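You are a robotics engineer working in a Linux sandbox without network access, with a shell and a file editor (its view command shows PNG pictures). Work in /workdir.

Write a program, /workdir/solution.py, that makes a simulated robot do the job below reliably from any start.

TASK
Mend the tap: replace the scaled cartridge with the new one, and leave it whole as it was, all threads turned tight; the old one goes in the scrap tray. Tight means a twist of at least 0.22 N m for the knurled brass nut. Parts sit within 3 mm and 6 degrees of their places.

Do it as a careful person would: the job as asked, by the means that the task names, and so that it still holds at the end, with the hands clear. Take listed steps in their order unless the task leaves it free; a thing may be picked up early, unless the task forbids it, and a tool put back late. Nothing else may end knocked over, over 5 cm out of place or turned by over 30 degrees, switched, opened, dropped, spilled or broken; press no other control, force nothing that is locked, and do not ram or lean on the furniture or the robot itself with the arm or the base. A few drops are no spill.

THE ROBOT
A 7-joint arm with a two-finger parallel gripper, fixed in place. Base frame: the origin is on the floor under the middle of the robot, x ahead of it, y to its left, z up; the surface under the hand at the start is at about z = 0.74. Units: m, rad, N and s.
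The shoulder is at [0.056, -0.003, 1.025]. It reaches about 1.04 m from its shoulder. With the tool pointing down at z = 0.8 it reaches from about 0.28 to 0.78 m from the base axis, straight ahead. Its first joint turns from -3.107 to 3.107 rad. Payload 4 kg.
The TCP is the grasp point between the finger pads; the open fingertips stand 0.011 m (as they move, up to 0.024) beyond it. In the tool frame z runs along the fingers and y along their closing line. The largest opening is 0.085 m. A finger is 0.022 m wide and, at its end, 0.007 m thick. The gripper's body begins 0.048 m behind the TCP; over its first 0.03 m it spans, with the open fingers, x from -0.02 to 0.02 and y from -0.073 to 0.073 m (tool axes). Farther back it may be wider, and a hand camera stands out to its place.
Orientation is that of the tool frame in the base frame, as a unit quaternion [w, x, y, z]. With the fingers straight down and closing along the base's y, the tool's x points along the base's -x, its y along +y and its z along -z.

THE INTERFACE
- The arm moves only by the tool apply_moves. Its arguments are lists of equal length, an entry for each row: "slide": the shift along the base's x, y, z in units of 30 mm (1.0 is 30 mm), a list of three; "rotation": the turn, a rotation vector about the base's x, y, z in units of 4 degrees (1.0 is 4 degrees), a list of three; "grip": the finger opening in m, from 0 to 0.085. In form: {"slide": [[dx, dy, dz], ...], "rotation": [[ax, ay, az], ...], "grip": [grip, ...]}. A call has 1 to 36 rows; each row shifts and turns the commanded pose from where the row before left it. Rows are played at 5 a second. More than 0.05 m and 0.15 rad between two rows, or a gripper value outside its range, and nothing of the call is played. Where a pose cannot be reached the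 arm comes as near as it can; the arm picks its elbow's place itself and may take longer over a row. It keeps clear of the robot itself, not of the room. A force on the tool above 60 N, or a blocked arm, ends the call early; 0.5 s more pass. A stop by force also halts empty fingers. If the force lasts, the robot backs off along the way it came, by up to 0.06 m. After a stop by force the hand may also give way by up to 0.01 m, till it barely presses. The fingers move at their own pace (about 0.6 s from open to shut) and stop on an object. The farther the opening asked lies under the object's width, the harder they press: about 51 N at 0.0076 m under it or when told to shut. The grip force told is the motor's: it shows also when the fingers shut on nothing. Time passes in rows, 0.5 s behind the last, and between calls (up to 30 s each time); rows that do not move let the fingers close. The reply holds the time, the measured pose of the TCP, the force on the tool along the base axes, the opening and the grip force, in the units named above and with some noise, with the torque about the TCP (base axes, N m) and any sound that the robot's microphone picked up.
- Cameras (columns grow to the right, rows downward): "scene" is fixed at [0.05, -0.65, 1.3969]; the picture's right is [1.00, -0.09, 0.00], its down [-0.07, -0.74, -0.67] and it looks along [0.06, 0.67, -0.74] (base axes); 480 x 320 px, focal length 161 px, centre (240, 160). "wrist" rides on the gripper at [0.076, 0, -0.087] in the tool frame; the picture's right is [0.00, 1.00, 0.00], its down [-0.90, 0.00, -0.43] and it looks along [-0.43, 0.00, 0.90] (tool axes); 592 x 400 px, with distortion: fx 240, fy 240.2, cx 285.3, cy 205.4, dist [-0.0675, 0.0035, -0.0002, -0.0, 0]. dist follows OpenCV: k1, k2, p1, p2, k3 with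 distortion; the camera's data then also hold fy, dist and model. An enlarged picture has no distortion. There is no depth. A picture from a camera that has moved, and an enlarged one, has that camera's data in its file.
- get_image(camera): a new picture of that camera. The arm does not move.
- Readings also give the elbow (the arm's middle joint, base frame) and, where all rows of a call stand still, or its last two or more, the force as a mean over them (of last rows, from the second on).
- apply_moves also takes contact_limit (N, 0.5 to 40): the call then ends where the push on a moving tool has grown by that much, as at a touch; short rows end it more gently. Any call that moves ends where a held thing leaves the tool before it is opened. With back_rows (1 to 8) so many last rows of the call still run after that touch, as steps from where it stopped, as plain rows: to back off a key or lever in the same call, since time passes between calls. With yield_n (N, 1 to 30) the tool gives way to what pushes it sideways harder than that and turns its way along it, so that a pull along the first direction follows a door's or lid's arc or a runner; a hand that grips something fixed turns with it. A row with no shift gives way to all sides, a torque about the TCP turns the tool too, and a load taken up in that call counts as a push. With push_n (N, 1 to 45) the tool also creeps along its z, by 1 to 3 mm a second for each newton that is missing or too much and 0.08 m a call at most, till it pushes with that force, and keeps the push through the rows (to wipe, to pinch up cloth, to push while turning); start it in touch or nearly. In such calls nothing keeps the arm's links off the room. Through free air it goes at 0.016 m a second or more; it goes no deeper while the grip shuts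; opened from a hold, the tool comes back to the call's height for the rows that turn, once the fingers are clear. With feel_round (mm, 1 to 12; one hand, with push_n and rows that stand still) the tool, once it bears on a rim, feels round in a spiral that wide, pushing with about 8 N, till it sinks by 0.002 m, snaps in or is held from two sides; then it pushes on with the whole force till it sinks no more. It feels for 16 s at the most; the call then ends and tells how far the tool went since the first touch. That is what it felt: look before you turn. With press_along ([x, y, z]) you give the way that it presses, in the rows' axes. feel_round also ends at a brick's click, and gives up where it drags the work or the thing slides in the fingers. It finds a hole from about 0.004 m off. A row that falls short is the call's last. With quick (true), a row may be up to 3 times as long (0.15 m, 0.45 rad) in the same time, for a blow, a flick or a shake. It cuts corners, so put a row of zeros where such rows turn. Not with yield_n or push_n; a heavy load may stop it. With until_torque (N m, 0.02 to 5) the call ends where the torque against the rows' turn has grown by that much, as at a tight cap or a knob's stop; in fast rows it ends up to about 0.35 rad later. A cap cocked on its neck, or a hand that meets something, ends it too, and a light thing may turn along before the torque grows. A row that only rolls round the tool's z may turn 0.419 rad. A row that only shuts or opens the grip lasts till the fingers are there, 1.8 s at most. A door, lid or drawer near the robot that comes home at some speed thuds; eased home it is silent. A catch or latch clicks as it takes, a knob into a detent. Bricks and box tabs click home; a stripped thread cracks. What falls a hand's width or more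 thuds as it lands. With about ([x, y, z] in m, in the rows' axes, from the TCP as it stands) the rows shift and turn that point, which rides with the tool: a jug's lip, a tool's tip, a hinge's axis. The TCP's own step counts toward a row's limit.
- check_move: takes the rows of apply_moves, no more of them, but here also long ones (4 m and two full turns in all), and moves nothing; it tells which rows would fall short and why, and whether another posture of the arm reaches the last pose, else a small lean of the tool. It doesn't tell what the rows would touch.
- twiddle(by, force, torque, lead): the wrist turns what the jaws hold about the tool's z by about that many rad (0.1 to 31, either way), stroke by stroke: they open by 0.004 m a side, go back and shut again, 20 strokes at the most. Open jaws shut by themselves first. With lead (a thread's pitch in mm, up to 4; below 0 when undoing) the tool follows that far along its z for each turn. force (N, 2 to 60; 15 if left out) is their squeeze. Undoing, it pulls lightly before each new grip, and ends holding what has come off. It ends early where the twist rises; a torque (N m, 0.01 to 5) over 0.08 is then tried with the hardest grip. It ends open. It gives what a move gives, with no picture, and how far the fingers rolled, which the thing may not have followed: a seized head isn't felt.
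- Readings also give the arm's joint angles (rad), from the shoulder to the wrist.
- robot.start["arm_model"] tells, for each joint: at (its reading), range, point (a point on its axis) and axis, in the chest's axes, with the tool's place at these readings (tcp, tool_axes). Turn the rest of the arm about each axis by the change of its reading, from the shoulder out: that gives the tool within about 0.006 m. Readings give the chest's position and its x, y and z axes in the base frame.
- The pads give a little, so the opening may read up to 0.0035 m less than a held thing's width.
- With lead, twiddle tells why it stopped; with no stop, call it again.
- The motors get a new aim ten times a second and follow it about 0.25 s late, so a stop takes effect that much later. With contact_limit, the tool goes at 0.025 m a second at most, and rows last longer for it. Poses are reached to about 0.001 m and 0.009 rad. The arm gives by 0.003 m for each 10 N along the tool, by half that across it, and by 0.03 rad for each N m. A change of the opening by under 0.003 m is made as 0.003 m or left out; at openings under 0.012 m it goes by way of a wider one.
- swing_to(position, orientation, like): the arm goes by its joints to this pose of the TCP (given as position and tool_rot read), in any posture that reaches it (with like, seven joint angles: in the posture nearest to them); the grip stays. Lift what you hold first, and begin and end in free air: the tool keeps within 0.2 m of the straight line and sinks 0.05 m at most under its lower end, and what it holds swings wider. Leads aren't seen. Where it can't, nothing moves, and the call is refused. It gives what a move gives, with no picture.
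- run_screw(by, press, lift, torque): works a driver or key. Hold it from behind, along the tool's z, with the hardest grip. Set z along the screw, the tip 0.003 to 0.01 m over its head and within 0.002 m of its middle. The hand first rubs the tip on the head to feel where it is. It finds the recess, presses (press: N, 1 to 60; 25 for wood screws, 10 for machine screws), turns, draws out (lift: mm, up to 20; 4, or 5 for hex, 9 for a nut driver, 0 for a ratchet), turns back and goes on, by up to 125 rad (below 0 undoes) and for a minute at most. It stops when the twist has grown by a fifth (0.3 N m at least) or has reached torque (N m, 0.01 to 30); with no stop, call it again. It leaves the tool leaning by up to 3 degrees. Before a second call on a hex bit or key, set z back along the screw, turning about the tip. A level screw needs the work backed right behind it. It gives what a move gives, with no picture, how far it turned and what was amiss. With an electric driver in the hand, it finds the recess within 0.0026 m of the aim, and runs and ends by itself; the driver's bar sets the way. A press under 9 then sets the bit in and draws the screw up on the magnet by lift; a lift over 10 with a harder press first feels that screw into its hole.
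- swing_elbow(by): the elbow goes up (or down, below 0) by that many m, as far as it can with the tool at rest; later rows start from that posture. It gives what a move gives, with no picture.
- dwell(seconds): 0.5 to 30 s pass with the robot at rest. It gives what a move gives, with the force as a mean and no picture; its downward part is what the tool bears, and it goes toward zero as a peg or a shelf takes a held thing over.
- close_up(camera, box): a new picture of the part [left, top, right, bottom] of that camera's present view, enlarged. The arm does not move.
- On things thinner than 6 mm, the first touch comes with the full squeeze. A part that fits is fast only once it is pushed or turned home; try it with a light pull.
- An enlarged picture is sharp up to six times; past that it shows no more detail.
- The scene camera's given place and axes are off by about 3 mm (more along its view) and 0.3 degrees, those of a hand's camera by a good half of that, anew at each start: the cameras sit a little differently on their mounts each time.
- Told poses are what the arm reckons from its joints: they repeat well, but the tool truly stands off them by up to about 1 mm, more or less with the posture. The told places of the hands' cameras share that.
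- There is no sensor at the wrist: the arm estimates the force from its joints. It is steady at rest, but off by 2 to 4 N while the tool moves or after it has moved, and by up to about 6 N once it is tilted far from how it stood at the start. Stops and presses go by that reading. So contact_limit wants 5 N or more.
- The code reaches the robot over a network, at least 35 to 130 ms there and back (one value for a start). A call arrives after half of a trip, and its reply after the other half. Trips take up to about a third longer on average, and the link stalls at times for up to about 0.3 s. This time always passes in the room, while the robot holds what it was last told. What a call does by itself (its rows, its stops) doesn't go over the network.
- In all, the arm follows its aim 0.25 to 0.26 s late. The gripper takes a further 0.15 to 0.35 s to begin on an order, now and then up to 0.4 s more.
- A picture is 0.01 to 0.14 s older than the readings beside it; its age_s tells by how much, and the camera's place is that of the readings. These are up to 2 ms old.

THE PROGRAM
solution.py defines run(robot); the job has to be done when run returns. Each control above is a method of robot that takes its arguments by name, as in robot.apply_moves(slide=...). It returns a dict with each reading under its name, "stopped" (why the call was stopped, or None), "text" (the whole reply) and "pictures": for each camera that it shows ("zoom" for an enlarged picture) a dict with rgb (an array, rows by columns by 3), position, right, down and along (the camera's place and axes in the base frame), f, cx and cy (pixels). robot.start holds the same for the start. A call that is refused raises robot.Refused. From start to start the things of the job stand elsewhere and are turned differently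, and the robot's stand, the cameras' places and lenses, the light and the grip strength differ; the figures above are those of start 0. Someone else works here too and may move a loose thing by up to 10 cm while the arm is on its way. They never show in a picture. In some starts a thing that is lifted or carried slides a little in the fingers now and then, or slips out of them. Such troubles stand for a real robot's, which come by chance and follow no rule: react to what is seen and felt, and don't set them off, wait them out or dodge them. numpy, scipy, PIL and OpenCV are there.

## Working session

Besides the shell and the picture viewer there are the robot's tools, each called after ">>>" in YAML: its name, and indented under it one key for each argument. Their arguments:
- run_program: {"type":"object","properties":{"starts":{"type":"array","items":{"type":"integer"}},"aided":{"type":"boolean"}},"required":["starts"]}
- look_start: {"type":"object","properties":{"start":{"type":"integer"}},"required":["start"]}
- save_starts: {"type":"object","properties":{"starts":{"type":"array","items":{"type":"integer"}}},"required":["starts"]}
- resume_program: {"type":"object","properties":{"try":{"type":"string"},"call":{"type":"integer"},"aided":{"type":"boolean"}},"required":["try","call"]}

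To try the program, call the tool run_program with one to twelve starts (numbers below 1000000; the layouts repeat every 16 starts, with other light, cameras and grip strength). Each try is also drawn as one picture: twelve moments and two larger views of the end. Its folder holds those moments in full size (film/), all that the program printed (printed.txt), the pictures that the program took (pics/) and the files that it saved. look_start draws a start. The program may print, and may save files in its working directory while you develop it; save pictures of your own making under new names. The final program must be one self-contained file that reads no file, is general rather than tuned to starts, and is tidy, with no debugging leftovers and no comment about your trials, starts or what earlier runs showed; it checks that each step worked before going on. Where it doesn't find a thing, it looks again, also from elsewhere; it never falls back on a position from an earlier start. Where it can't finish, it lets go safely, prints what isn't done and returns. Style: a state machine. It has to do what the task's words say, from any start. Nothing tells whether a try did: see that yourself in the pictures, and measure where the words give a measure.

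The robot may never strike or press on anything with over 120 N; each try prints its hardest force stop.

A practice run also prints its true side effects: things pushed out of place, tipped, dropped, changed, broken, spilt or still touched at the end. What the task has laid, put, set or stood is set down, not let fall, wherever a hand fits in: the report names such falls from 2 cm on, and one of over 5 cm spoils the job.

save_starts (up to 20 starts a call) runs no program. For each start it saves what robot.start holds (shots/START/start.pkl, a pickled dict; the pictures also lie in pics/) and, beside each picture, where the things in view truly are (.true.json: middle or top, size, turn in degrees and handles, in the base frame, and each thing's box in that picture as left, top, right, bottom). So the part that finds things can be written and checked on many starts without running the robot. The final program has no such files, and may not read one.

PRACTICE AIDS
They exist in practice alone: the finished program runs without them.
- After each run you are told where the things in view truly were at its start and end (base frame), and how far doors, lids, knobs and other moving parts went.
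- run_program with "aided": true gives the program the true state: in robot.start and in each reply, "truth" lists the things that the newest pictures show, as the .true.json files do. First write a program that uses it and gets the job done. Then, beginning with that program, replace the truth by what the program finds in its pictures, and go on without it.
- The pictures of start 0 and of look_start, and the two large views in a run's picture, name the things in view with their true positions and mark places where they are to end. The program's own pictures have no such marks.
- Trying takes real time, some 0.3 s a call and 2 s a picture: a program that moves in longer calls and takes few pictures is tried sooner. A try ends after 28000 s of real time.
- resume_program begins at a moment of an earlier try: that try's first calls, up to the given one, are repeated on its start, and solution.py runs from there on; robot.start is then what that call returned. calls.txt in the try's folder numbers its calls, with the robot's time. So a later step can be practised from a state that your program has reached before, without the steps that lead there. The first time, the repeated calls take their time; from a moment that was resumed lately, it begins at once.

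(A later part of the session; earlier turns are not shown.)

```bash
cd /workdir && grep -n -E "^#?\s*#?(37[0-9]|38[0-9]|39[0-9])\b" runs/045_start147/calls.txt | cut -c1-260; head -c 1500 runs/045_start147/log.txt; echo; tail -60 runs/045_start147/log.txt | cut -c1-300
```

```text
370:370 827.9 s apply_moves
371:371 830.0 s apply_moves
372:372 831.0 s apply_moves
373:373 832.8 s apply_moves
374:374 835.1 s apply_moves
375:375 836.2 s apply_moves
376:376 837.4 s apply_moves
377:377 838.6 s apply_moves
378:378 839.7 s apply_moves
379:379 840.9 s apply_moves
380:380 842.0 s apply_moves
381:381 843.6 s apply_moves
382:382 844.8 s apply_moves
383:383 845.6 s apply_moves
384:384 847.3 s apply_moves
385:385 849.5 s apply_moves
386:386 850.6 s swing_to
387:387 852.0 s apply_moves
388:388 852.8 s apply_moves
389:389 853.6 s apply_moves
390:390 855.6 s apply_moves
391:391 858.1 s apply_moves
392:392 859.3 s apply_moves
393:393 860.4 s apply_moves
394:394 861.6 s apply_moves
395:395 862.8 s apply_moves
396:396 863.9 s apply_moves
397:397 865.3 s apply_moves
398:398 866.5 s apply_moves
399:399 868.2 s apply_moves
1 swing_to {'position': [0.0609, -0.371, 1.1814], 'orientation': [np.float64(0.0), np.float64(0.708059110526209), np.float64(-0.7061531675216318), np.float64(0.0)], 'like': [-1.568100915532763, 0.2, 0, 1.4, 0, 1.5, 0]} d 0.0 0.0 0.0 p 61.0 -371.1 1181.1 F 0.5 -3.0 -1.0 M 0.38 0.19 0.1 g 85.2 0N j3 0.05
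3 apply_moves  d 277.8 -16.5 -251.3 p 339.2 -388.5 930.3 F 0.4 -2.8 0.7 M 0.41 0.32 0.02 g 85.2 0N j3 -0.20
5 dwell {'seconds': 0.6} d 0.0 0.0 0.0 p 339.4 -387.8 930.4 F 0.4 -2.3 0.0 M 0.22 0.31 0.1 g 85.2 0N j3 -0.20
7 apply_moves  d 44.8 -66.4 0.0 p 383.3 -453.8 930.0 F -2.0 -1.5 -1.6 M 0.23 -0.02 0.01 g 85.2 0N j3 0.29
8 dwell {'seconds': 0.6} d 0.0 0.0 0.0 p 383.3 -453.7 930.0 F -1.7 -1.6 -1.4 M 0.24 -0.04 -0.06 g 85.2 0N j3 0.29
10 apply_moves  d 0.0 0.0 0.0 p 383.2 -454.5 930.5 F 0.1 -0.5 -0.1 M -0.07 0.17 -0.13 g 85.2 0N j3 -0.20
11 dwell {'seconds': 0.6} d 0.0 0.0 0.0 p 383.8 -454.3 929.9 F 0.8 0.9 0.3 M -0.25 0.28 -0.07 g 85.2 0N j3 -0.20
13 apply_moves  d 0.0 0.0 0.0 p 382.9 -453.7 930.6 F 0.9 -2.7 -1.6 M 0.37 0.29 0.06 g 85.2 0N j3 -0.65
14 dwell {'seconds': 0.6} d 0.0 0.0 0.0 p 382.8 -453.8 930.8 F 1.0 -2.6 -1.7 M 0.35 0.31 0.06 g 85.2 0N j3 -0.65
16 apply_moves  d -44.0 61.7 0.0 p 340.2 -391.0 930.7 F -2.3 -0.7 -1.2 M 0.06 -0.25 0.08 g 85.2 0N j3 -0.19
17 dwell {'seconds': 0.6} d 0.0 0.0 0.0 p 340.2 -391.2 930.6 F -2.4 -1.6 -1.6 M 0.16 -0.3 0.09 g 85.2 0N j3 -0.19
20 apply_moves  d 0.0 0.0 60.2 p 340.0 -391.5 991.4 F -1.5 -2.4 0.0 M 0.33 -0.15 0.04 g 85.2 0N j3 -0.
337 apply_moves  d 0.9 -0.2 0.0 p 380.8 -453.6 902.9 F 0.0 -3.6 -1.9 M 0.51 -0.02 -0.13 g 80.4 0N j3 0.22
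338 apply_moves  d 0.0 0.0 0.0 p 380.8 -453.5 902.7 F -0.1 -3.6 -1.9 M 0.47 -0.01 -0.15 g 30.7 0N j3 0.22
339 apply_moves {'contact_limit': 6} d 0.0 0.0 -18.0 p 380.6 -454.3 891.4 F 1.7 -2.7 0.6 M 0.33 0.57 0.1 g 30.7 0N j3 0.22 stopped in row 8: the force on the tool changed by as much as was asked; the commanded pose now lies on the row's line, as far along as the tool got
340 apply_moves  d 0.0 0.0 -3.0 p 381.0 -454.3 891.1 F -0.2 -1.5 4.9 M 0.24 0.06 0.09 g 30.7 0N j3 0.22
341 apply_moves  d 0.0 0.0 -3.0 p 380.9 -454.5 890.9 F -0.7 -0.8 9.0 M 0.34 -0.11 0.06 g 30.7 1N j3 0.22
342 apply_moves  d 0.0 0.0 -3.0 p 381.6 -454.6 890.4 F -0.3 -2.0 11.8 M 0.55 -0.03 0.19 g 31.2 2N j3 0.22
343 apply_moves  d 0.0 0.0 -3.0 p 381.8 -454.6 890.2 F -1.3 -1.1 16.2 M 0.65 -0.07 0.19 g 31.2 2N j3 0.22
344 apply_moves  d 0.0 0.0 -3.0 p 381.3 -453.9 889.6 F -3.0 2.4 20.4 M 0.63 -0.19 0.16 g 31.6 4N j3 0.21 heard: snap
345 apply_moves  d 0.0 0.0 13.2 p 380.8 -454.0 890.2 F 0.1 -1.9 2.8 M 0.26 0.07 0.08 g 30.7 0N j3 0.22
346 apply_moves  d 0.0 0.0 12.8 p 380.1 -453.7 902.9 F 0.1 -1.8 -1.1 M 0.12 0.09 -0.03 g 30.7 0N j3 0.22
347 apply_moves  d 0.0 0.0 21.6 p 380.2 -453.8 924.2 F 0.0 -3.4 -0.6 M 0.43 0.17 -0.23 g 30.7 0N j3 0.23
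348 apply_moves  d 0.0 0.0 0.0 p 380.2 -453.7 924.0 F -0.3 -3.4 -0.5 M 0.41 0.14 -0.24 g 72.7 0N j3 0.23
349 apply_moves  d 71.2 207.9 0.0 p 452.0 -245.5 924.0 F -0.3 -2.7 0.5 M 0.19 0.07 0.03 g 72.7 0N j3 0.11
350 dwell {'seconds': 0.6} d 0.0 0.0 0.0 p 451.6 -245.7 923.8 F -0.4 -2.7 0.6 M 0.19 0.03 0.0 g 72.7 0N j3 0.11
352 apply_moves  d 64.5 -38.9 0.0 p 516.3 -284.7 923.5 F -1.1 -0.8 -2.0 M 0.01 0.11 -0.05 g 72.7 0N j3 0.10
353 apply_moves  d 0.0 0.0 -128.1 p 516.4 -285.0 795.3 F 0.7 -1.6 0.0 M 0.15 0.12 0.23 g 72.7 0N j3 0.09
354 dwell {'seconds': 0.6} d 0.0 0.0 0.0 p 516.1 -285.0 795.9 F -0.1 -1.4 -1.6 M 0.13 0.02 0.22 g 72.7 0N j3 0.09
356 apply_moves {'contact_limit': 8} d 0.0 0.1 -32.4 p 516.1 -284.8 763.5 F -0.8 -0.3 -0.7 M -0.08 0.19 0.06 g 72.7 0N j3 0.09
357 apply_moves  d 0.0 0.0 0.0 p 516.1 -284.8 763.7 F -0.6 -0.3 -1.1 M -0.06 0.1 0.06 g 46.4 47N j3 0.09
358 apply_moves  d 0.0 0.0 20.0 p 516.1 -284.9 784.1 F -0.1 -1.7 -2.9 M 0.28 0.18 -0.14 g 46.4 47N j3 0.09
359 dwell {'seconds': 0.6} d 0.0 0.0 0.0 p 516.2 -284.8 783.6 F -0.1 -1.7 -2.9 M 0.29 0.16 -0.15 g 46.4 48N j3 0.09
361 apply_moves  d 0.0 0.0 140.5 p 515.9 -284.7 925.2 F 1.0 -3.3 -3.5 M 0.38 0.18 -0.09 g 46.4 47N j3 0.11
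362 apply_moves  d -135.9 -169.3 0.0 p 380.9 -454.1 923.8 F -0.1 -2.8 -1.6 M 0.31 -0.03 -0.09 g 46.4 47N j3 0.18
363 dwell {'seconds': 0.6} d 0.0 0.0 0.0 p 379.8 -454.5 924.5 F 0.6 -2.0 -1.9 M 0.18 0.2 0.01 g 46.4 47N j3 0.18
365 apply_moves  d -0.1 0.0 -9.4 p 380.1 -455.0 915.3 F -1.0 -0.7 -0.1 M -0.02 -0.17 0.22 g 46.4 47N j3 0.18
366 apply_moves  d 1.3 2.7 -0.7 p 381.5 -452.0 914.9 F -1.0 -2.4 -1.6 M 0.15 -0.01 0.04 g 46.4 47N j3 0.18
367 dwell {'seconds': 0.6} d 0.0 0.0 0.0 p 381.3 -452.1 914.6 F -1.0 -2.4 -1.6 M 0.16 -0.01 0.03 g 46.4 47N j3 0.18
368 apply_moves {'contact_limit': 6} d 0.0 0.0 -29.0 p 381.7 -452.2 894.6 F -2.4 -3.0 0.9 M 0.38 -0.3 0.04 g 46.4 46N j3 0.18 stopped in row 13: the force on the tool changed by as much as was asked; the commanded pose now lies on the row's line, as far along as the tool got
369 apply_moves  d 0.3 0.1 0.0 p 381.7 -452.2 894.6 F -2.3 -3.1 0.9 M 0.37 -0.32 0.01 g 46.4 47N j3 0.18
370 apply_moves  d 0.0 0.0 0.0 p 381.7 -452.1 894.7 F -2.6 -2.9 1.9 M 0.32 -0.27 0.09 g 73.2 0N j3 0.18
371 apply_moves {'contact_limit': 12} d 0.0 0.0 34.1 p 381.5 -451.5 928.7 F -0.6 -0.5 -1.4 M -0.14 0.01 -0.04 g 73.2 0N j3 0.19
372 apply_moves  d -0.1 0.0 0.0 p 381.4 -451.7 928.6 F 0.4 -0.9 -0.6 M -0.06 -0.01 -0.19 g 73.2 0N j3 0.23
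373 apply_moves  d 0.0 0.0 0.0 p 381.3 -451.8 928.8 F 0.4 -1.0 -0.8 M -0.02 -0.03 -0.19 g 0.0 38N j3 0.23
374 apply_moves {'contact_limit': 6} d 0.0 0.0 -18.0 p 381.0 -451.6 918.6 F -0.2 -2.3 0.2 M 0.38 0.16 0.06 g 0.0 38N j3 0.23 stopped in row 9: the force on the tool changed by as much as was asked; the commanded pose now lies on the row's line, as far along as the tool got
375 apply_moves  d 0.0 0.0 -3.0 p 381.2 -451.8 918.5 F -0.8 -1.7 4.0 M 0.4 0.21 0.04 g 0.0 38N j3 0.23
376 apply_moves  d 0.0 0.0 -3.0 p 381.2 -451.9 918.4 F -1.7 -0.6 8.8 M 0.47 0.25 0.05 g 0.0 37N j3 0.23
377 apply_moves  d 0.0 0.0 -3.0 p 381.2 -451.9 918.4 F -2.4 0.7 13.4 M 0.53 0.3 0.05 g 0.0 38N j3 0.23
378 apply_moves  d 0.0 0.0 -3.0 p 381.2 -452.0 918.3 F -3.3 2.0 18.1 M 0.56 0.3 0.05 g 0.0 37N j3 0.23
379 apply_moves  d 0.0 0.0 -3.0 p 381.1 -452.0 918.1 F -4.3 3.3 22.6 M 0.6 0.33 0.05 g 0.0 38N j3 0.23
380 apply_moves  d 0.0 0.0 -3.0 p 381.0 -451.5 917.4 F -5.2 5.0 26.6 M 0.4 0.49 0.21 g 0.0 38N j3 0.23 heard: snap
381 apply_moves  d 0.0 0.0 16.8 p 381.9 -451.6 917.5 F -0.2 -1.5 -0.2 M 0.09 0.18 0.14 g 0.0 37N j3 0.23 heard: pop
382 apply_moves  d 0.0 0.0 11.3 p 381.4 -451.5 928.9 F -1.9 -1.9 -0.2 M 0.23 -0.06 -0.16 g 0.0 38N j3 0.23
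383 apply_moves  d -0.2 0.7 0.2 p 381.5 -451.6 928.5 F -1.9 -1.9 -0.3 M 0.26 -0.05 -0.13 g 0.0 38N j3 0.23
384 apply_moves  d 0.0 0.0 0.0 p 381.1 -450.5 929.4 F -1.0 -3.1 -1.1 M 0.52 -0.03 -0.2 g 73.2 0N j3 0.23
385 apply_moves  d 0.0 0.0 61.1 p 381.3 -450.8 989.9 F -0.2 -2.8 -3.1 M 0.39 0.1 -0.12 g 73.2 0N j3 0.24
386 swing_to {'position': [0.35016017991694237, -0.4071228659195947, 1.01], 'orientation': [np.float64(0.0), np.float64(0.888965792321022), np.float64(-0.45797360195000064), np.float64(0.0)], 'like': [-0.951428711830264, 0.2, 0, 1.4, 0, 1.5, 0]} d 0.0 0.0 0.0 p 350.4 -407.0 1010.6 F -0.2 -1.3 0.2 M 
387 apply_moves  d 31.2 -45.2 -80.8 p 381.5 -452.6 929.1 F -2.1 -2.3 0.7 M 0.2 -0.28 0.07 g 73.2 0N j3 0.09
388 apply_moves {'contact_limit': 12} d 0.0 0.0 -1.1 p 381.1 -452.3 928.5 F -1.9 -3.2 1.5 M 0.28 -0.29 0.08 g 73.2 0N j3 0.09
389 apply_moves  d 0.0 0.0 0.0 p 381.0 -452.3 928.4 F -1.9 -3.3 1.5 M 0.27 -0.27 0.08 g 73.2 0N j3 0.09
390 apply_moves  d 0.0 0.0 0.0 p 381.1 -452.3 928.5 F -1.9 -3.2 1.4 M 0.28 -0.27 0.06 g 0.0 36N j3 0.09
391 apply_moves {'contact_limit': 6} d 0.0 0.0 -18.0 p 381.9 -452.8 916.8 F 0.1 -1.2 3.1 M 0.08 0.1 -0.06 g 0.0 35N j3 0.09 stopped in row 9: the force on the tool changed by as much as was asked; the commanded pose now lies on the row's line, as far along as the tool got
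392 apply_moves  d 0.0 0.0 -3.0 p 381.8 -452.6 916.7 F -0.9 -0.4 7.0 M 0.06 0.15 -0.03 g 0.0 38N j3 0.09
393 apply_moves  d 0.0 0.0 -3.0 p 381.8 -452.6 916.7 F -1.8 1.0 11.9 M 0.1 0.19 -0.03 g 0.0 38N j3 0.09
394 apply_moves  d 0.0 0.0 -3.0 p 381.8 -452.6 916.7 F -2.7 2.2 16.4 M 0.16 0.22 -0.02 g 0.0 38N j3 0.09
395 apply_moves  d 0.0 0.0 -3.0 p 381.8 -452.6 916.7 F -3.6 3.5 21.1 M 0.23 0.24 -0.03 g 0.0 38N j3 0.09
396 apply_moves  d 0.0 0.0 -3.0 p 381.8 -452.6 916.7 F -4.3 4.6 25.7 M 0.27 0.3 -0.03 g 0.0 38N j3 0.09 heard: snap
397 apply_moves  d 0.0 0.0 14.9 p 381.8 -452.7 917.0 F -0.3 -0.9 4.7 M 0.01 0.19 -0.02 g 0.0 38N j3 0.09
398 apply_moves  d 0.0 0.0 12.0 p 381.5 -451.8 928.7 F -1.3 -1.6 -1.5 M 0.21 -0.1 -0.12 g 0.0 36N j3 0.09
399 apply_moves  d 0.0 0.0 0.0 p 381.8 -452.6 928.7 F -0.3 -2.1 -1.1 M 0.14 0.06 -0.09 g 84.8 0N j3 0.09
400 apply_moves  d -78.3 109.9 111.3 p 303.9 -341.9 1039.7 F 0.3 -2.0 -0.3 M 0.13 0.02 -0.01 g 84.8 0N j3 0.10
```

```bash
cd /workdir && grep -l "heard: pop" runs/04[1-5]*/trace.txt | while read f; do echo $f; grep -B3 -A2 "heard: pop" $f | grep -E "press_home|heard|pull_off|grip_fitted" ; done | head -150; cat src/c_parts.py
```

```text
runs/041_start100/trace.txt
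grip_fitted lever #40 69s
     #50 heard: pop Fz 0.0
grip_fitted dome #59 102s
     #66 heard: pop Fz -0.2
runs/041_start101/trace.txt
grip_fitted lever #40 69s
     #50 heard: pop Fz -1.6
grip_fitted dome #59 99s
     #66 heard: pop Fz -1.4
runs/041_start102/trace.txt
grip_fitted lever #40 72s
     #52 heard: pop Fz 0.1
grip_fitted dome #61 108s
     #67 heard: pop Fz -0.3
runs/041_start103/trace.txt
grip_fitted lever #42 69s
     #52 heard: pop Fz -2.9
grip_fitted dome #61 101s
     #68 heard: pop Fz -0.9
runs/041_start96/trace.txt
grip_fitted lever #41 71s
     #53 heard: pop Fz -3.8
grip_fitted dome #62 106s
     #70 heard: pop Fz -4.4
runs/041_start97/trace.txt
grip_fitted lever #40 73s
     #51 heard: pop Fz 1.7
grip_fitted dome #60 107s
     #67 heard: pop Fz 0.4
press_home lever #369 861s
     #385 heard: snap Fz 42.8
     #386 heard: pop Fz 2.4
     #387 heard: snap Fz 1.6
runs/041_start98/trace.txt
grip_fitted lever #42 69s
     #53 heard: pop Fz 1.6
grip_fitted dome #62 102s
     #68 heard: pop Fz -2.5
runs/041_start99/trace.txt
grip_fitted lever #41 71s
     #51 heard: pop Fz -0.5
grip_fitted dome #60 104s
     #68 heard: pop Fz -1.4
runs/042_start104/trace.txt
grip_fitted lever #41 69s
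     #52 heard: pop Fz -2.5
grip_fitted dome #61 101s
     #66 heard: pop Fz -2.6
runs/042_start105/trace.txt
grip_fitted lever #42 70s
     #53 heard: pop Fz 0.4
grip_fitted dome #62 104s
     #68 heard: pop Fz 1.4
runs/042_start106/trace.txt
grip_fitted lever #41 69s
     #51 heard: pop Fz -0.6
grip_fitted dome #60 100s
     #67 heard: pop Fz -1.4
runs/042_start107/trace.txt
grip_fitted lever #40 69s
     #51 heard: pop Fz 2.1
grip_fitted dome #60 102s
     #66 heard: pop Fz -3.4
runs/042_start108/trace.txt
grip_fitted lever #40 69s
     #50 heard: pop Fz -3.1
grip_fitted dome #59 101s
     #65 heard: pop Fz -0.7
runs/042_start109/trace.txt
grip_fitted lever #40 68s
     #51 heard: pop Fz 2.4
grip_fitted dome #60 105s
     #66 heard: pop Fz 1.5
press_home lever #343 775s
     #357 heard: snap Fz 41.7
     #358 heard: pop Fz 1.3
     #359 heard: snap Fz -0.8
runs/042_start110/trace.txt
grip_fitted lever #40 71s
     #51 heard: pop Fz -0.6
grip_fitted dome #60 104s
     #68 heard: pop Fz -1.2
runs/042_start111/trace.txt
grip_fitted lever #40 70s
     #52 heard: pop Fz -3.0
grip_fitted dome #61 103s
     #70 heard: pop Fz -4.0
runs/043_start112/trace.txt
grip_fitted lever #40 73s
     #50 heard: pop Fz -1.3
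grip_fitted dome #59 106s
     #67 heard: pop Fz 2.1
runs/043_start113/trace.txt
grip_fitted lever #40 73s
     #52 heard: pop Fz -1.4
grip_fitted dome #61 108s
     #67 heard: pop Fz -0.9
runs/043_start114/trace.txt
grip_fitted lever #46 75s
     #56 heard: pop Fz 4.9
grip_fitted dome #65 105s
     #70 heard: pop Fz 1.5
runs/043_start115/trace.txt
grip_fitted lever #40 71s
     #50 heard: pop Fz -1.4
grip_fitted dome #59 102s
     #64 heard: pop Fz -2.3
runs/043_start116/trace.txt
grip_fitted lever #43 78s
     #55 heard: pop Fz 0.7
grip_fitted dome #64 114s
     #70 heard: pop Fz 1.0
runs/043_start117/trace.txt
grip_fitted lever #40 71s
     #51 heard: pop Fz -0.5
grip_fitted dome #60 104s
     #67 heard: pop Fz 1.3
press_home lever #375 815s
     #389 heard: snap Fz 41.3
     #390 heard: pop Fz 0.4
     #391 heard: snap Fz -0.1
runs/043_start118/trace.txt
grip_fitted lever #40 72s
     #51 heard: pop Fz -1.4
grip_fitted dome #60 106s
     #66 heard: pop Fz -1.5
runs/043_start119/trace.txt
grip_fitted lever #44 78s
     #55 heard: pop Fz -2.3
grip_fitted dome #64 111s
     #69 heard: pop Fz 0.0
runs/043_start120/trace.txt
grip_fitted lever #40 75s
     #51 heard: pop Fz -0.3
grip_fitted dome #60 110s
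     #65 heard: pop Fz -6.5
press_home lever #348 813s
     #360 heard: snap Fz 28.3
     #361 heard: pop Fz -0.6
     #362 heard: snap Fz -0.8
runs/043_start121/trace.txt
grip_fitted lever #45 78s
     #57 heard: pop Fz -2.1
grip_fitted dome #66 113s
     #72 heard: pop Fz -0.3
runs/043_start122/trace.txt
grip_fitted lever #40 71s
     #52 heard: pop Fz -1.2
grip_fitted dome #61 106s


# ---------------------------------------------------------------------------- the parts

@dataclass(eq=False)
class Part:
    """A part as drawn (mm, z up from its foot, x to its key or handle), and where it is now."""
    name: str
    colour: str
    profile: list       # (z, inner radius, outer radius) of its turned body
    circles: list       # (radius, z) of its round edges
    face: tuple         # (radius, z) of a circle on its top that has its colour
    width: float        # between the pads
    hold: float         # height of the fingertips as they hold it
    seat: float         # height of its foot over the bench when it is fitted
    hollows: list = field(default_factory=list)  # round edges that show only from below
    lines: list = field(default_factory=list)    # straight edges, by their ends
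    barrels: list = field(default_factory=list)  # (radius, z from, z to) of its round walls
    handle: tuple = ()                           # (x, z) of the end of its handle
    keyed: bool = False                          # it has a key and is held by its square stem
    reversible: bool = False                     # it is the same either way up
    crown: float = 0.0                           # opening at which the fingertips bear on its top
    entry: float = 0.0                           # how far over its seat it rests till driven home
    flank: float = 90.0                          # its tilt in degrees as it lies on its side
    tight: bool = False                          # it takes a strong pull to get it off
    place: str = "tap"                           # tap, hand, bench, tray, lost or fallen
    pose: np.ndarray = None

    @property
    def height(self):
        return self.profile[-1][0] * MM

    @property
    def radius(self):
        return max(outer for _, _, outer in self.profile) * MM

    @property
    def length(self):
        """How far it stands out from its axis, along x."""
        return self.handle[0] * MM if self.handle else self.radius

    @property
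    def tipping(self):
        """The tilt beyond which it may fall over."""
        return math.atan2(self.radius, 0.68 * self.height)

    @property
    def steady(self):
        """A tilt from which it falls back onto its foot without much rocking."""
        return max(self.tipping / 2, self.tipping - 22 * DEG)

    @cached_property
    def skin(self):
        """Points all over its outside."""
        return np.vstack([circle(outer, z)[0][::2] for z, _, outer in self.profile]
                         + [segment(*ends)[0] for ends in self.lines])

    def posts(self, pose):
        """The room that it takes up at this pose, as upright posts (x, y, radius, top)."""
        discs = [(0, z, outer) for z, _, outer in self.profile]
        if self.handle:
            discs += [(x, self.handle[1], 13) for x in np.linspace(35, self.handle[0] - 10, 4)]
        x, z, radii = np.array(discs, float).T * MM
        tops = carry(pose, np.c_[x, 0 * x, z])
        return np.c_[tops[:, :2], radii, tops[:, 2] + radii * math.sin(tilt_of(pose))]

    def pinches(self):
        """Where the pads can take it, as (frame, half length, width): the fingers close along the
        frame's y, and each pad touches along its z."""
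        for (r, low, high), yaw in itertools.product(np.array(self.barrels) * MM,
                                                     np.arange(0, 360, 15) * DEG):
            if not self.handle or abs(math.cos(yaw)) > 0.6:
                yield upright(UP * (low + high) / 2, yaw), (high - low) / 2, 2 * r
        if self.handle:
            for side in (-1, 1):
                axes = turn([side * math.pi / 2, 0, 0])
                yield frame(UP * self.height / 2, axes), 0.012, self.height

    def contains(self, points):
        z, inner, outer = np.array(self.profile, float).T * MM
        r, h = np.hypot(points[..., 0], points[..., 1]), points[..., 2]
        film = 0.3 * MM
        return ((h > film) & (h < z[-1] - film) & (r > np.interp(h, z, inner) + film)
                & (r < np.minimum(np.interp(h, z, outer), np.interp(h + film, z, outer)) - film))

    def edges(self, eye):
        """Points and tangents of the edges that show from a place in the part's own frame."""
        circles = self.circles + self.hollows if eye[2] < 0 else self.circles
        pieces = [circle(*c) for c in circles] + [segment(*ends) for ends in self.lines]
        for r, z0, z1 in self.barrels:
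            if flat(eye) > 1.5 * r * MM:
                for side in (-1, 1):
                    rim = r * heading(math.atan2(eye[1], eye[0])
                                      + side * math.acos(r * MM / flat(eye)))
                    pieces.append(segment(at_height(rim, z0), at_height(rim, z1)))
        points, tangents = (np.vstack(column) for column in zip(*pieces))
        shown = ~self.contains(sight_lines(points, eye)).any(axis=1)
        return points[shown], tangents[shown]


def circle(r, z):
    a = np.linspace(0, 2 * math.pi, int(20 + 2 * r), endpoint=False)
    return (np.c_[r * np.cos(a), r * np.sin(a), np.full_like(a, z)] * MM,
            np.c_[-np.sin(a), np.cos(a), 0 * a])


def segment(a, b):
    a, b = np.array(a, float), np.array(b, float)
    length = np.linalg.norm(b - a)
    count = int(3 + length / 4)
    share = (np.arange(count)[:, None] + 0.7) / (count + 0.4)
    return (a + share * (b - a)) * MM, np.tile((b - a) / length, (count, 1))


def mirrored(lines):
    return lines + [tuple((x, -y, z) for x, y, z in ends) for ends in lines]


def sight_lines(points, eye):
    """Samples along the way from each point to the eye."""
    way = eye - points
    way /= np.linalg.norm(way, axis=1, keepdims=True)
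    return points[:, None] + way[:, None] * np.geomspace(1, 90, 36)[:, None] * MM


KEY_TOP = 34.5


def cartridge(name, colour, place):
    return Part(name, colour, face=(15, 35.7), width=9, hold=58, seat=68, keyed=True,
                entry=26, tight=True, place=place,
                profile=[(0, -1, 17.5), (35.6, -1, 17.5), (35.7, -1, 12.3), (49.5, -1, 12.3),
                         (49.6, -1, 9), (55.8, -1, 9), (55.9, -1, 5.5), (78, -1, 5.5)],
                circles=[(17.4, 0.3), (17.4, 35.4), (12.2, 49.3), (9, 49.8)],
                barrels=[(17.5, 6, 34), (12.3, 37, 48), (5.5, 58, 76)],
                lines=mirrored([((18, 3, KEY_TOP), (20.8, 3, KEY_TOP)),
                                ((20.8, 3, 29), (20.8, 3, KEY_TOP))]))


def tap_parts():
    """The parts in the order in which they come off, and the new cartridge."""
    lever = Part("lever", "chrome", face=(10, 22), width=46.6, hold=1.5, seat=130, handle=(90, 33),
                 entry=3, tight=True,
                 profile=[(0, -1, 23.5), (14, -1, 23.5), (21.8, -1, 17.8)],
                 circles=[(17.8, 21.8), (23.5, 0)], hollows=[(7.5, 0)], barrels=[(23.5, 1, 13)],
                 lines=mirrored([((22, 12.9, 18.5), (40, 11.6, 21)),
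                                 ((42, 11.5, 21.5), (83, 10.3, 30))]))
    dome = Part("dome", "chrome", face=(19, 37), width=54, hold=3.5, seat=88,
                crown=31, entry=2, flank=111, tight=True,
                profile=[(0, 25, 27), (21, 25, 27), (30, 22, 24.5), (38.3, 16, 17.5)],
                circles=[(16, 38.3), (27, 0)], hollows=[(25.1, 0)], barrels=[(27, 1, 20)])
    ring = Part("limit ring", "red", face=(11.7, 9), width=28, hold=1.5, seat=118,
                crown=20, reversible=True,
                profile=[(0, 9.5, 14), (9, 9.5, 14)],
                circles=[(9.5, 9), (13.9, 9), (9.5, 0), (14, 0)], barrels=[(14, 1, 8)])
    nut = Part("nut", "brass", face=(16, 18), width=48.6, hold=2, seat=92.3,
               crown=28, entry=5.5,
               profile=[(0, 21.5, 24.5), (12, 21.5, 24.5), (12.1, 13.2, 24.5), (14.3, 13.2, 24.5),
                        (14.4, 13.2, 19), (18, 13.2, 19)],
               circles=[(13.2, 18), (19, 18), (24.5, 14.3), (24.6, 0)],
               hollows=[(22.8, 0), (13.2, 12)], barrels=[(24.5, 1, 13)])
    return (lever, dome, ring, nut, cartridge("old cartridge", "scale", "tap"),
            cartridge("new cartridge", "blue", "bench"))


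BLOCK_SIZE, BLOCK_TOP = np.array([0.1, 0.15]), 15.5
BLOCK = Part("block", "wood", face=(40, BLOCK_TOP), width=0, hold=0, seat=0, circles=[],
             profile=[(0, -1, 0), (BLOCK_TOP, -1, 0)],
             lines=mirrored([((-49.9, 74.7, BLOCK_TOP), (49.9, 74.7, BLOCK_TOP)),
                             ((-29.6, 109.6, 3), (29.6, 109.6, 3))]
                            + [((s * 49.9, 30, BLOCK_TOP), (s * 49.9, 74.7, BLOCK_TOP))
                               for s in (-1, 1)]
                            + [((s * 29.6, 83, 3), (s * 29.6, 109.6, 3)) for s in (-1, 1)]))
SPOUT_LENGTH, SPOUT_TOP = 0.115, 0.085
NECK_TOP, TAP_TOP = 0.10, 0.155
TRAY_SIZE, TRAY_FLOOR, TRAY_RIM = np.array([0.132, 0.102]), 0.004, 0.03
THREAD_PITCH = 1.5
```

```bash
cd /workdir && dev/build.sh && awk 'length>100' solution.py | wc -l; grep -n -E "print\(|open\(|pickle|truth|import " solution.py; cat src/a_geom.py; sed -n 315,340p src/g_job.py
```

```text
1885 solution.py
0
7:import contextlib
8:import itertools
9:import math
10:from dataclasses import dataclass, field, replace
11:from functools import cached_property
13:import cv2
14:import numpy as np
15:from scipy import ndimage
16:from scipy.spatial.distance import cdist
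17:from scipy.spatial.transform import Rotation
1093:    def is_open(self, point):
1257:                print(f"{self.part.name}, {state.__name__}: {trouble}")
1364:            if not self.bench.is_open(place):
1397:            if (not self.bench.is_open(place)
1871:        print("Not done:", ", ".join(f"{part.name} to the {goal}" for part, goal in self.steps))
"""Mend a mixer tap: strip it, swap the cartridge, and build it up again.

The hand camera finds each part by fitting an edge model of it, on the bench and again in the
fingers. The job is a state machine (class Job); each state checks its result and names the next.
Units are m, rad and N, except in the part drawings, which are in mm.
"""
import contextlib
import itertools
import math
from dataclasses import dataclass, field, replace
from functools import cached_property

import cv2
import numpy as np
from scipy import ndimage
from scipy.spatial.distance import cdist
from scipy.spatial.transform import Rotation

MM = 0.001
DEG = math.pi / 180
BENCH = 0.74            # height of the work surface
WIDE_OPEN = 0.085
UP = np.array([0.0, 0.0, 1.0])


class Trouble(Exception):
    """A step has not worked."""


# ---------------------------------------------------------------------------- geometry

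def turn(vector):
    return Rotation.from_rotvec(vector).as_matrix()


def heading(yaw):
    return np.array([math.cos(yaw), math.sin(yaw), 0.0])


def wrap(angle):
    return (angle + math.pi) % (2 * math.pi) - math.pi


def flat(vector):
    """Length of a vector as seen from above."""
    return math.hypot(vector[0], vector[1])


def at_height(point, z):
    return np.array([point[0], point[1], z])


def frame(origin, axes=np.eye(3)):
    pose = np.eye(4)
    pose[:3, :3], pose[:3, 3] = axes, origin
    return pose


def upright(origin, yaw=0.0):
    return frame(origin, turn(UP * yaw))


def carry(pose, points):
    """Points taken from a pose's own frame into the frame that the pose is given in."""
    return np.asarray(points) @ pose[:3, :3].T + pose[:3, 3]


def yaw_of(pose):
    return math.atan2(pose[1, 0], pose[0, 0])


def tilt_of(pose):
    return math.acos(np.clip(pose[2, 2], -1, 1))


def shifted(pose, way):
    return frame(way) @ pose


def hand_axes(yaw, lean=0.0, roll=0.0):
    """Tool axes. The camera faces along yaw; with a positive lean the fingers point the other way,
    and the camera is on top. Without roll the closing line is level."""
    return Rotation.from_euler("ZXY", [yaw, roll, lean]).as_matrix() @ np.diag([-1.0, 1.0, -1.0])


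def hand_angles(pose):
    """Yaw, lean and roll of the hand at this pose."""
    return np.array([math.atan2(-pose[0, 1], pose[1, 1]), math.atan2(pose[2, 0], -pose[2, 2]),
                     math.asin(np.clip(pose[2, 1], -1, 1))])


def hand_at(point, *angles):
    return frame(point, hand_axes(*angles))


def lean_of(hand):
    """How far the fingers point off straight down."""
    return math.pi - tilt_of(hand)


def fingertip(gap):
    """How far the fingertips stand beyond the TCP; they swing forward as they close."""
    return 0.057 * math.sqrt(1 - (gap / 0.114 - 0.087) ** 2) - 0.0319
        if share < 0.6:
            raise Trouble("the tap's block does not look as it should")
        handle = find_yaw(views[-1], self.lever, shifted(pose, UP * self.lever.seat * MM))
        flip = math.pi * (abs(wrap(yaw_of(handle) - yaw_of(pose))) > math.pi / 2)
        self.bench.tap = upright(at_height(pose[:3, 3], BENCH), yaw_of(pose) + flip)
        return self.map_bench

    def map_bench(self):
        """Finds the free room round the tap, the scrap tray and the new cartridge."""
        self.eyes.first.remount(self.eyes.mount)
        views = [self.eyes.wide()] + self.look_round()
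        self.bench.chart(views + [self.eyes.first])
        self.find_tray(views)
        self.hover(self.bench.tap[:3, 3])
        if not self.find_loose(self.new):
            raise Trouble("the new cartridge is not to be seen")
        self.reference = self.mask_known(views[1:])
        return self.next_step

    def locate(self):
        """Looks where and how a loose part lies now."""
        part = self.part
        self.rise()
        self.set_elbow(out=False)
        self.open_for(part)
        if not self.find_loose(part):
```

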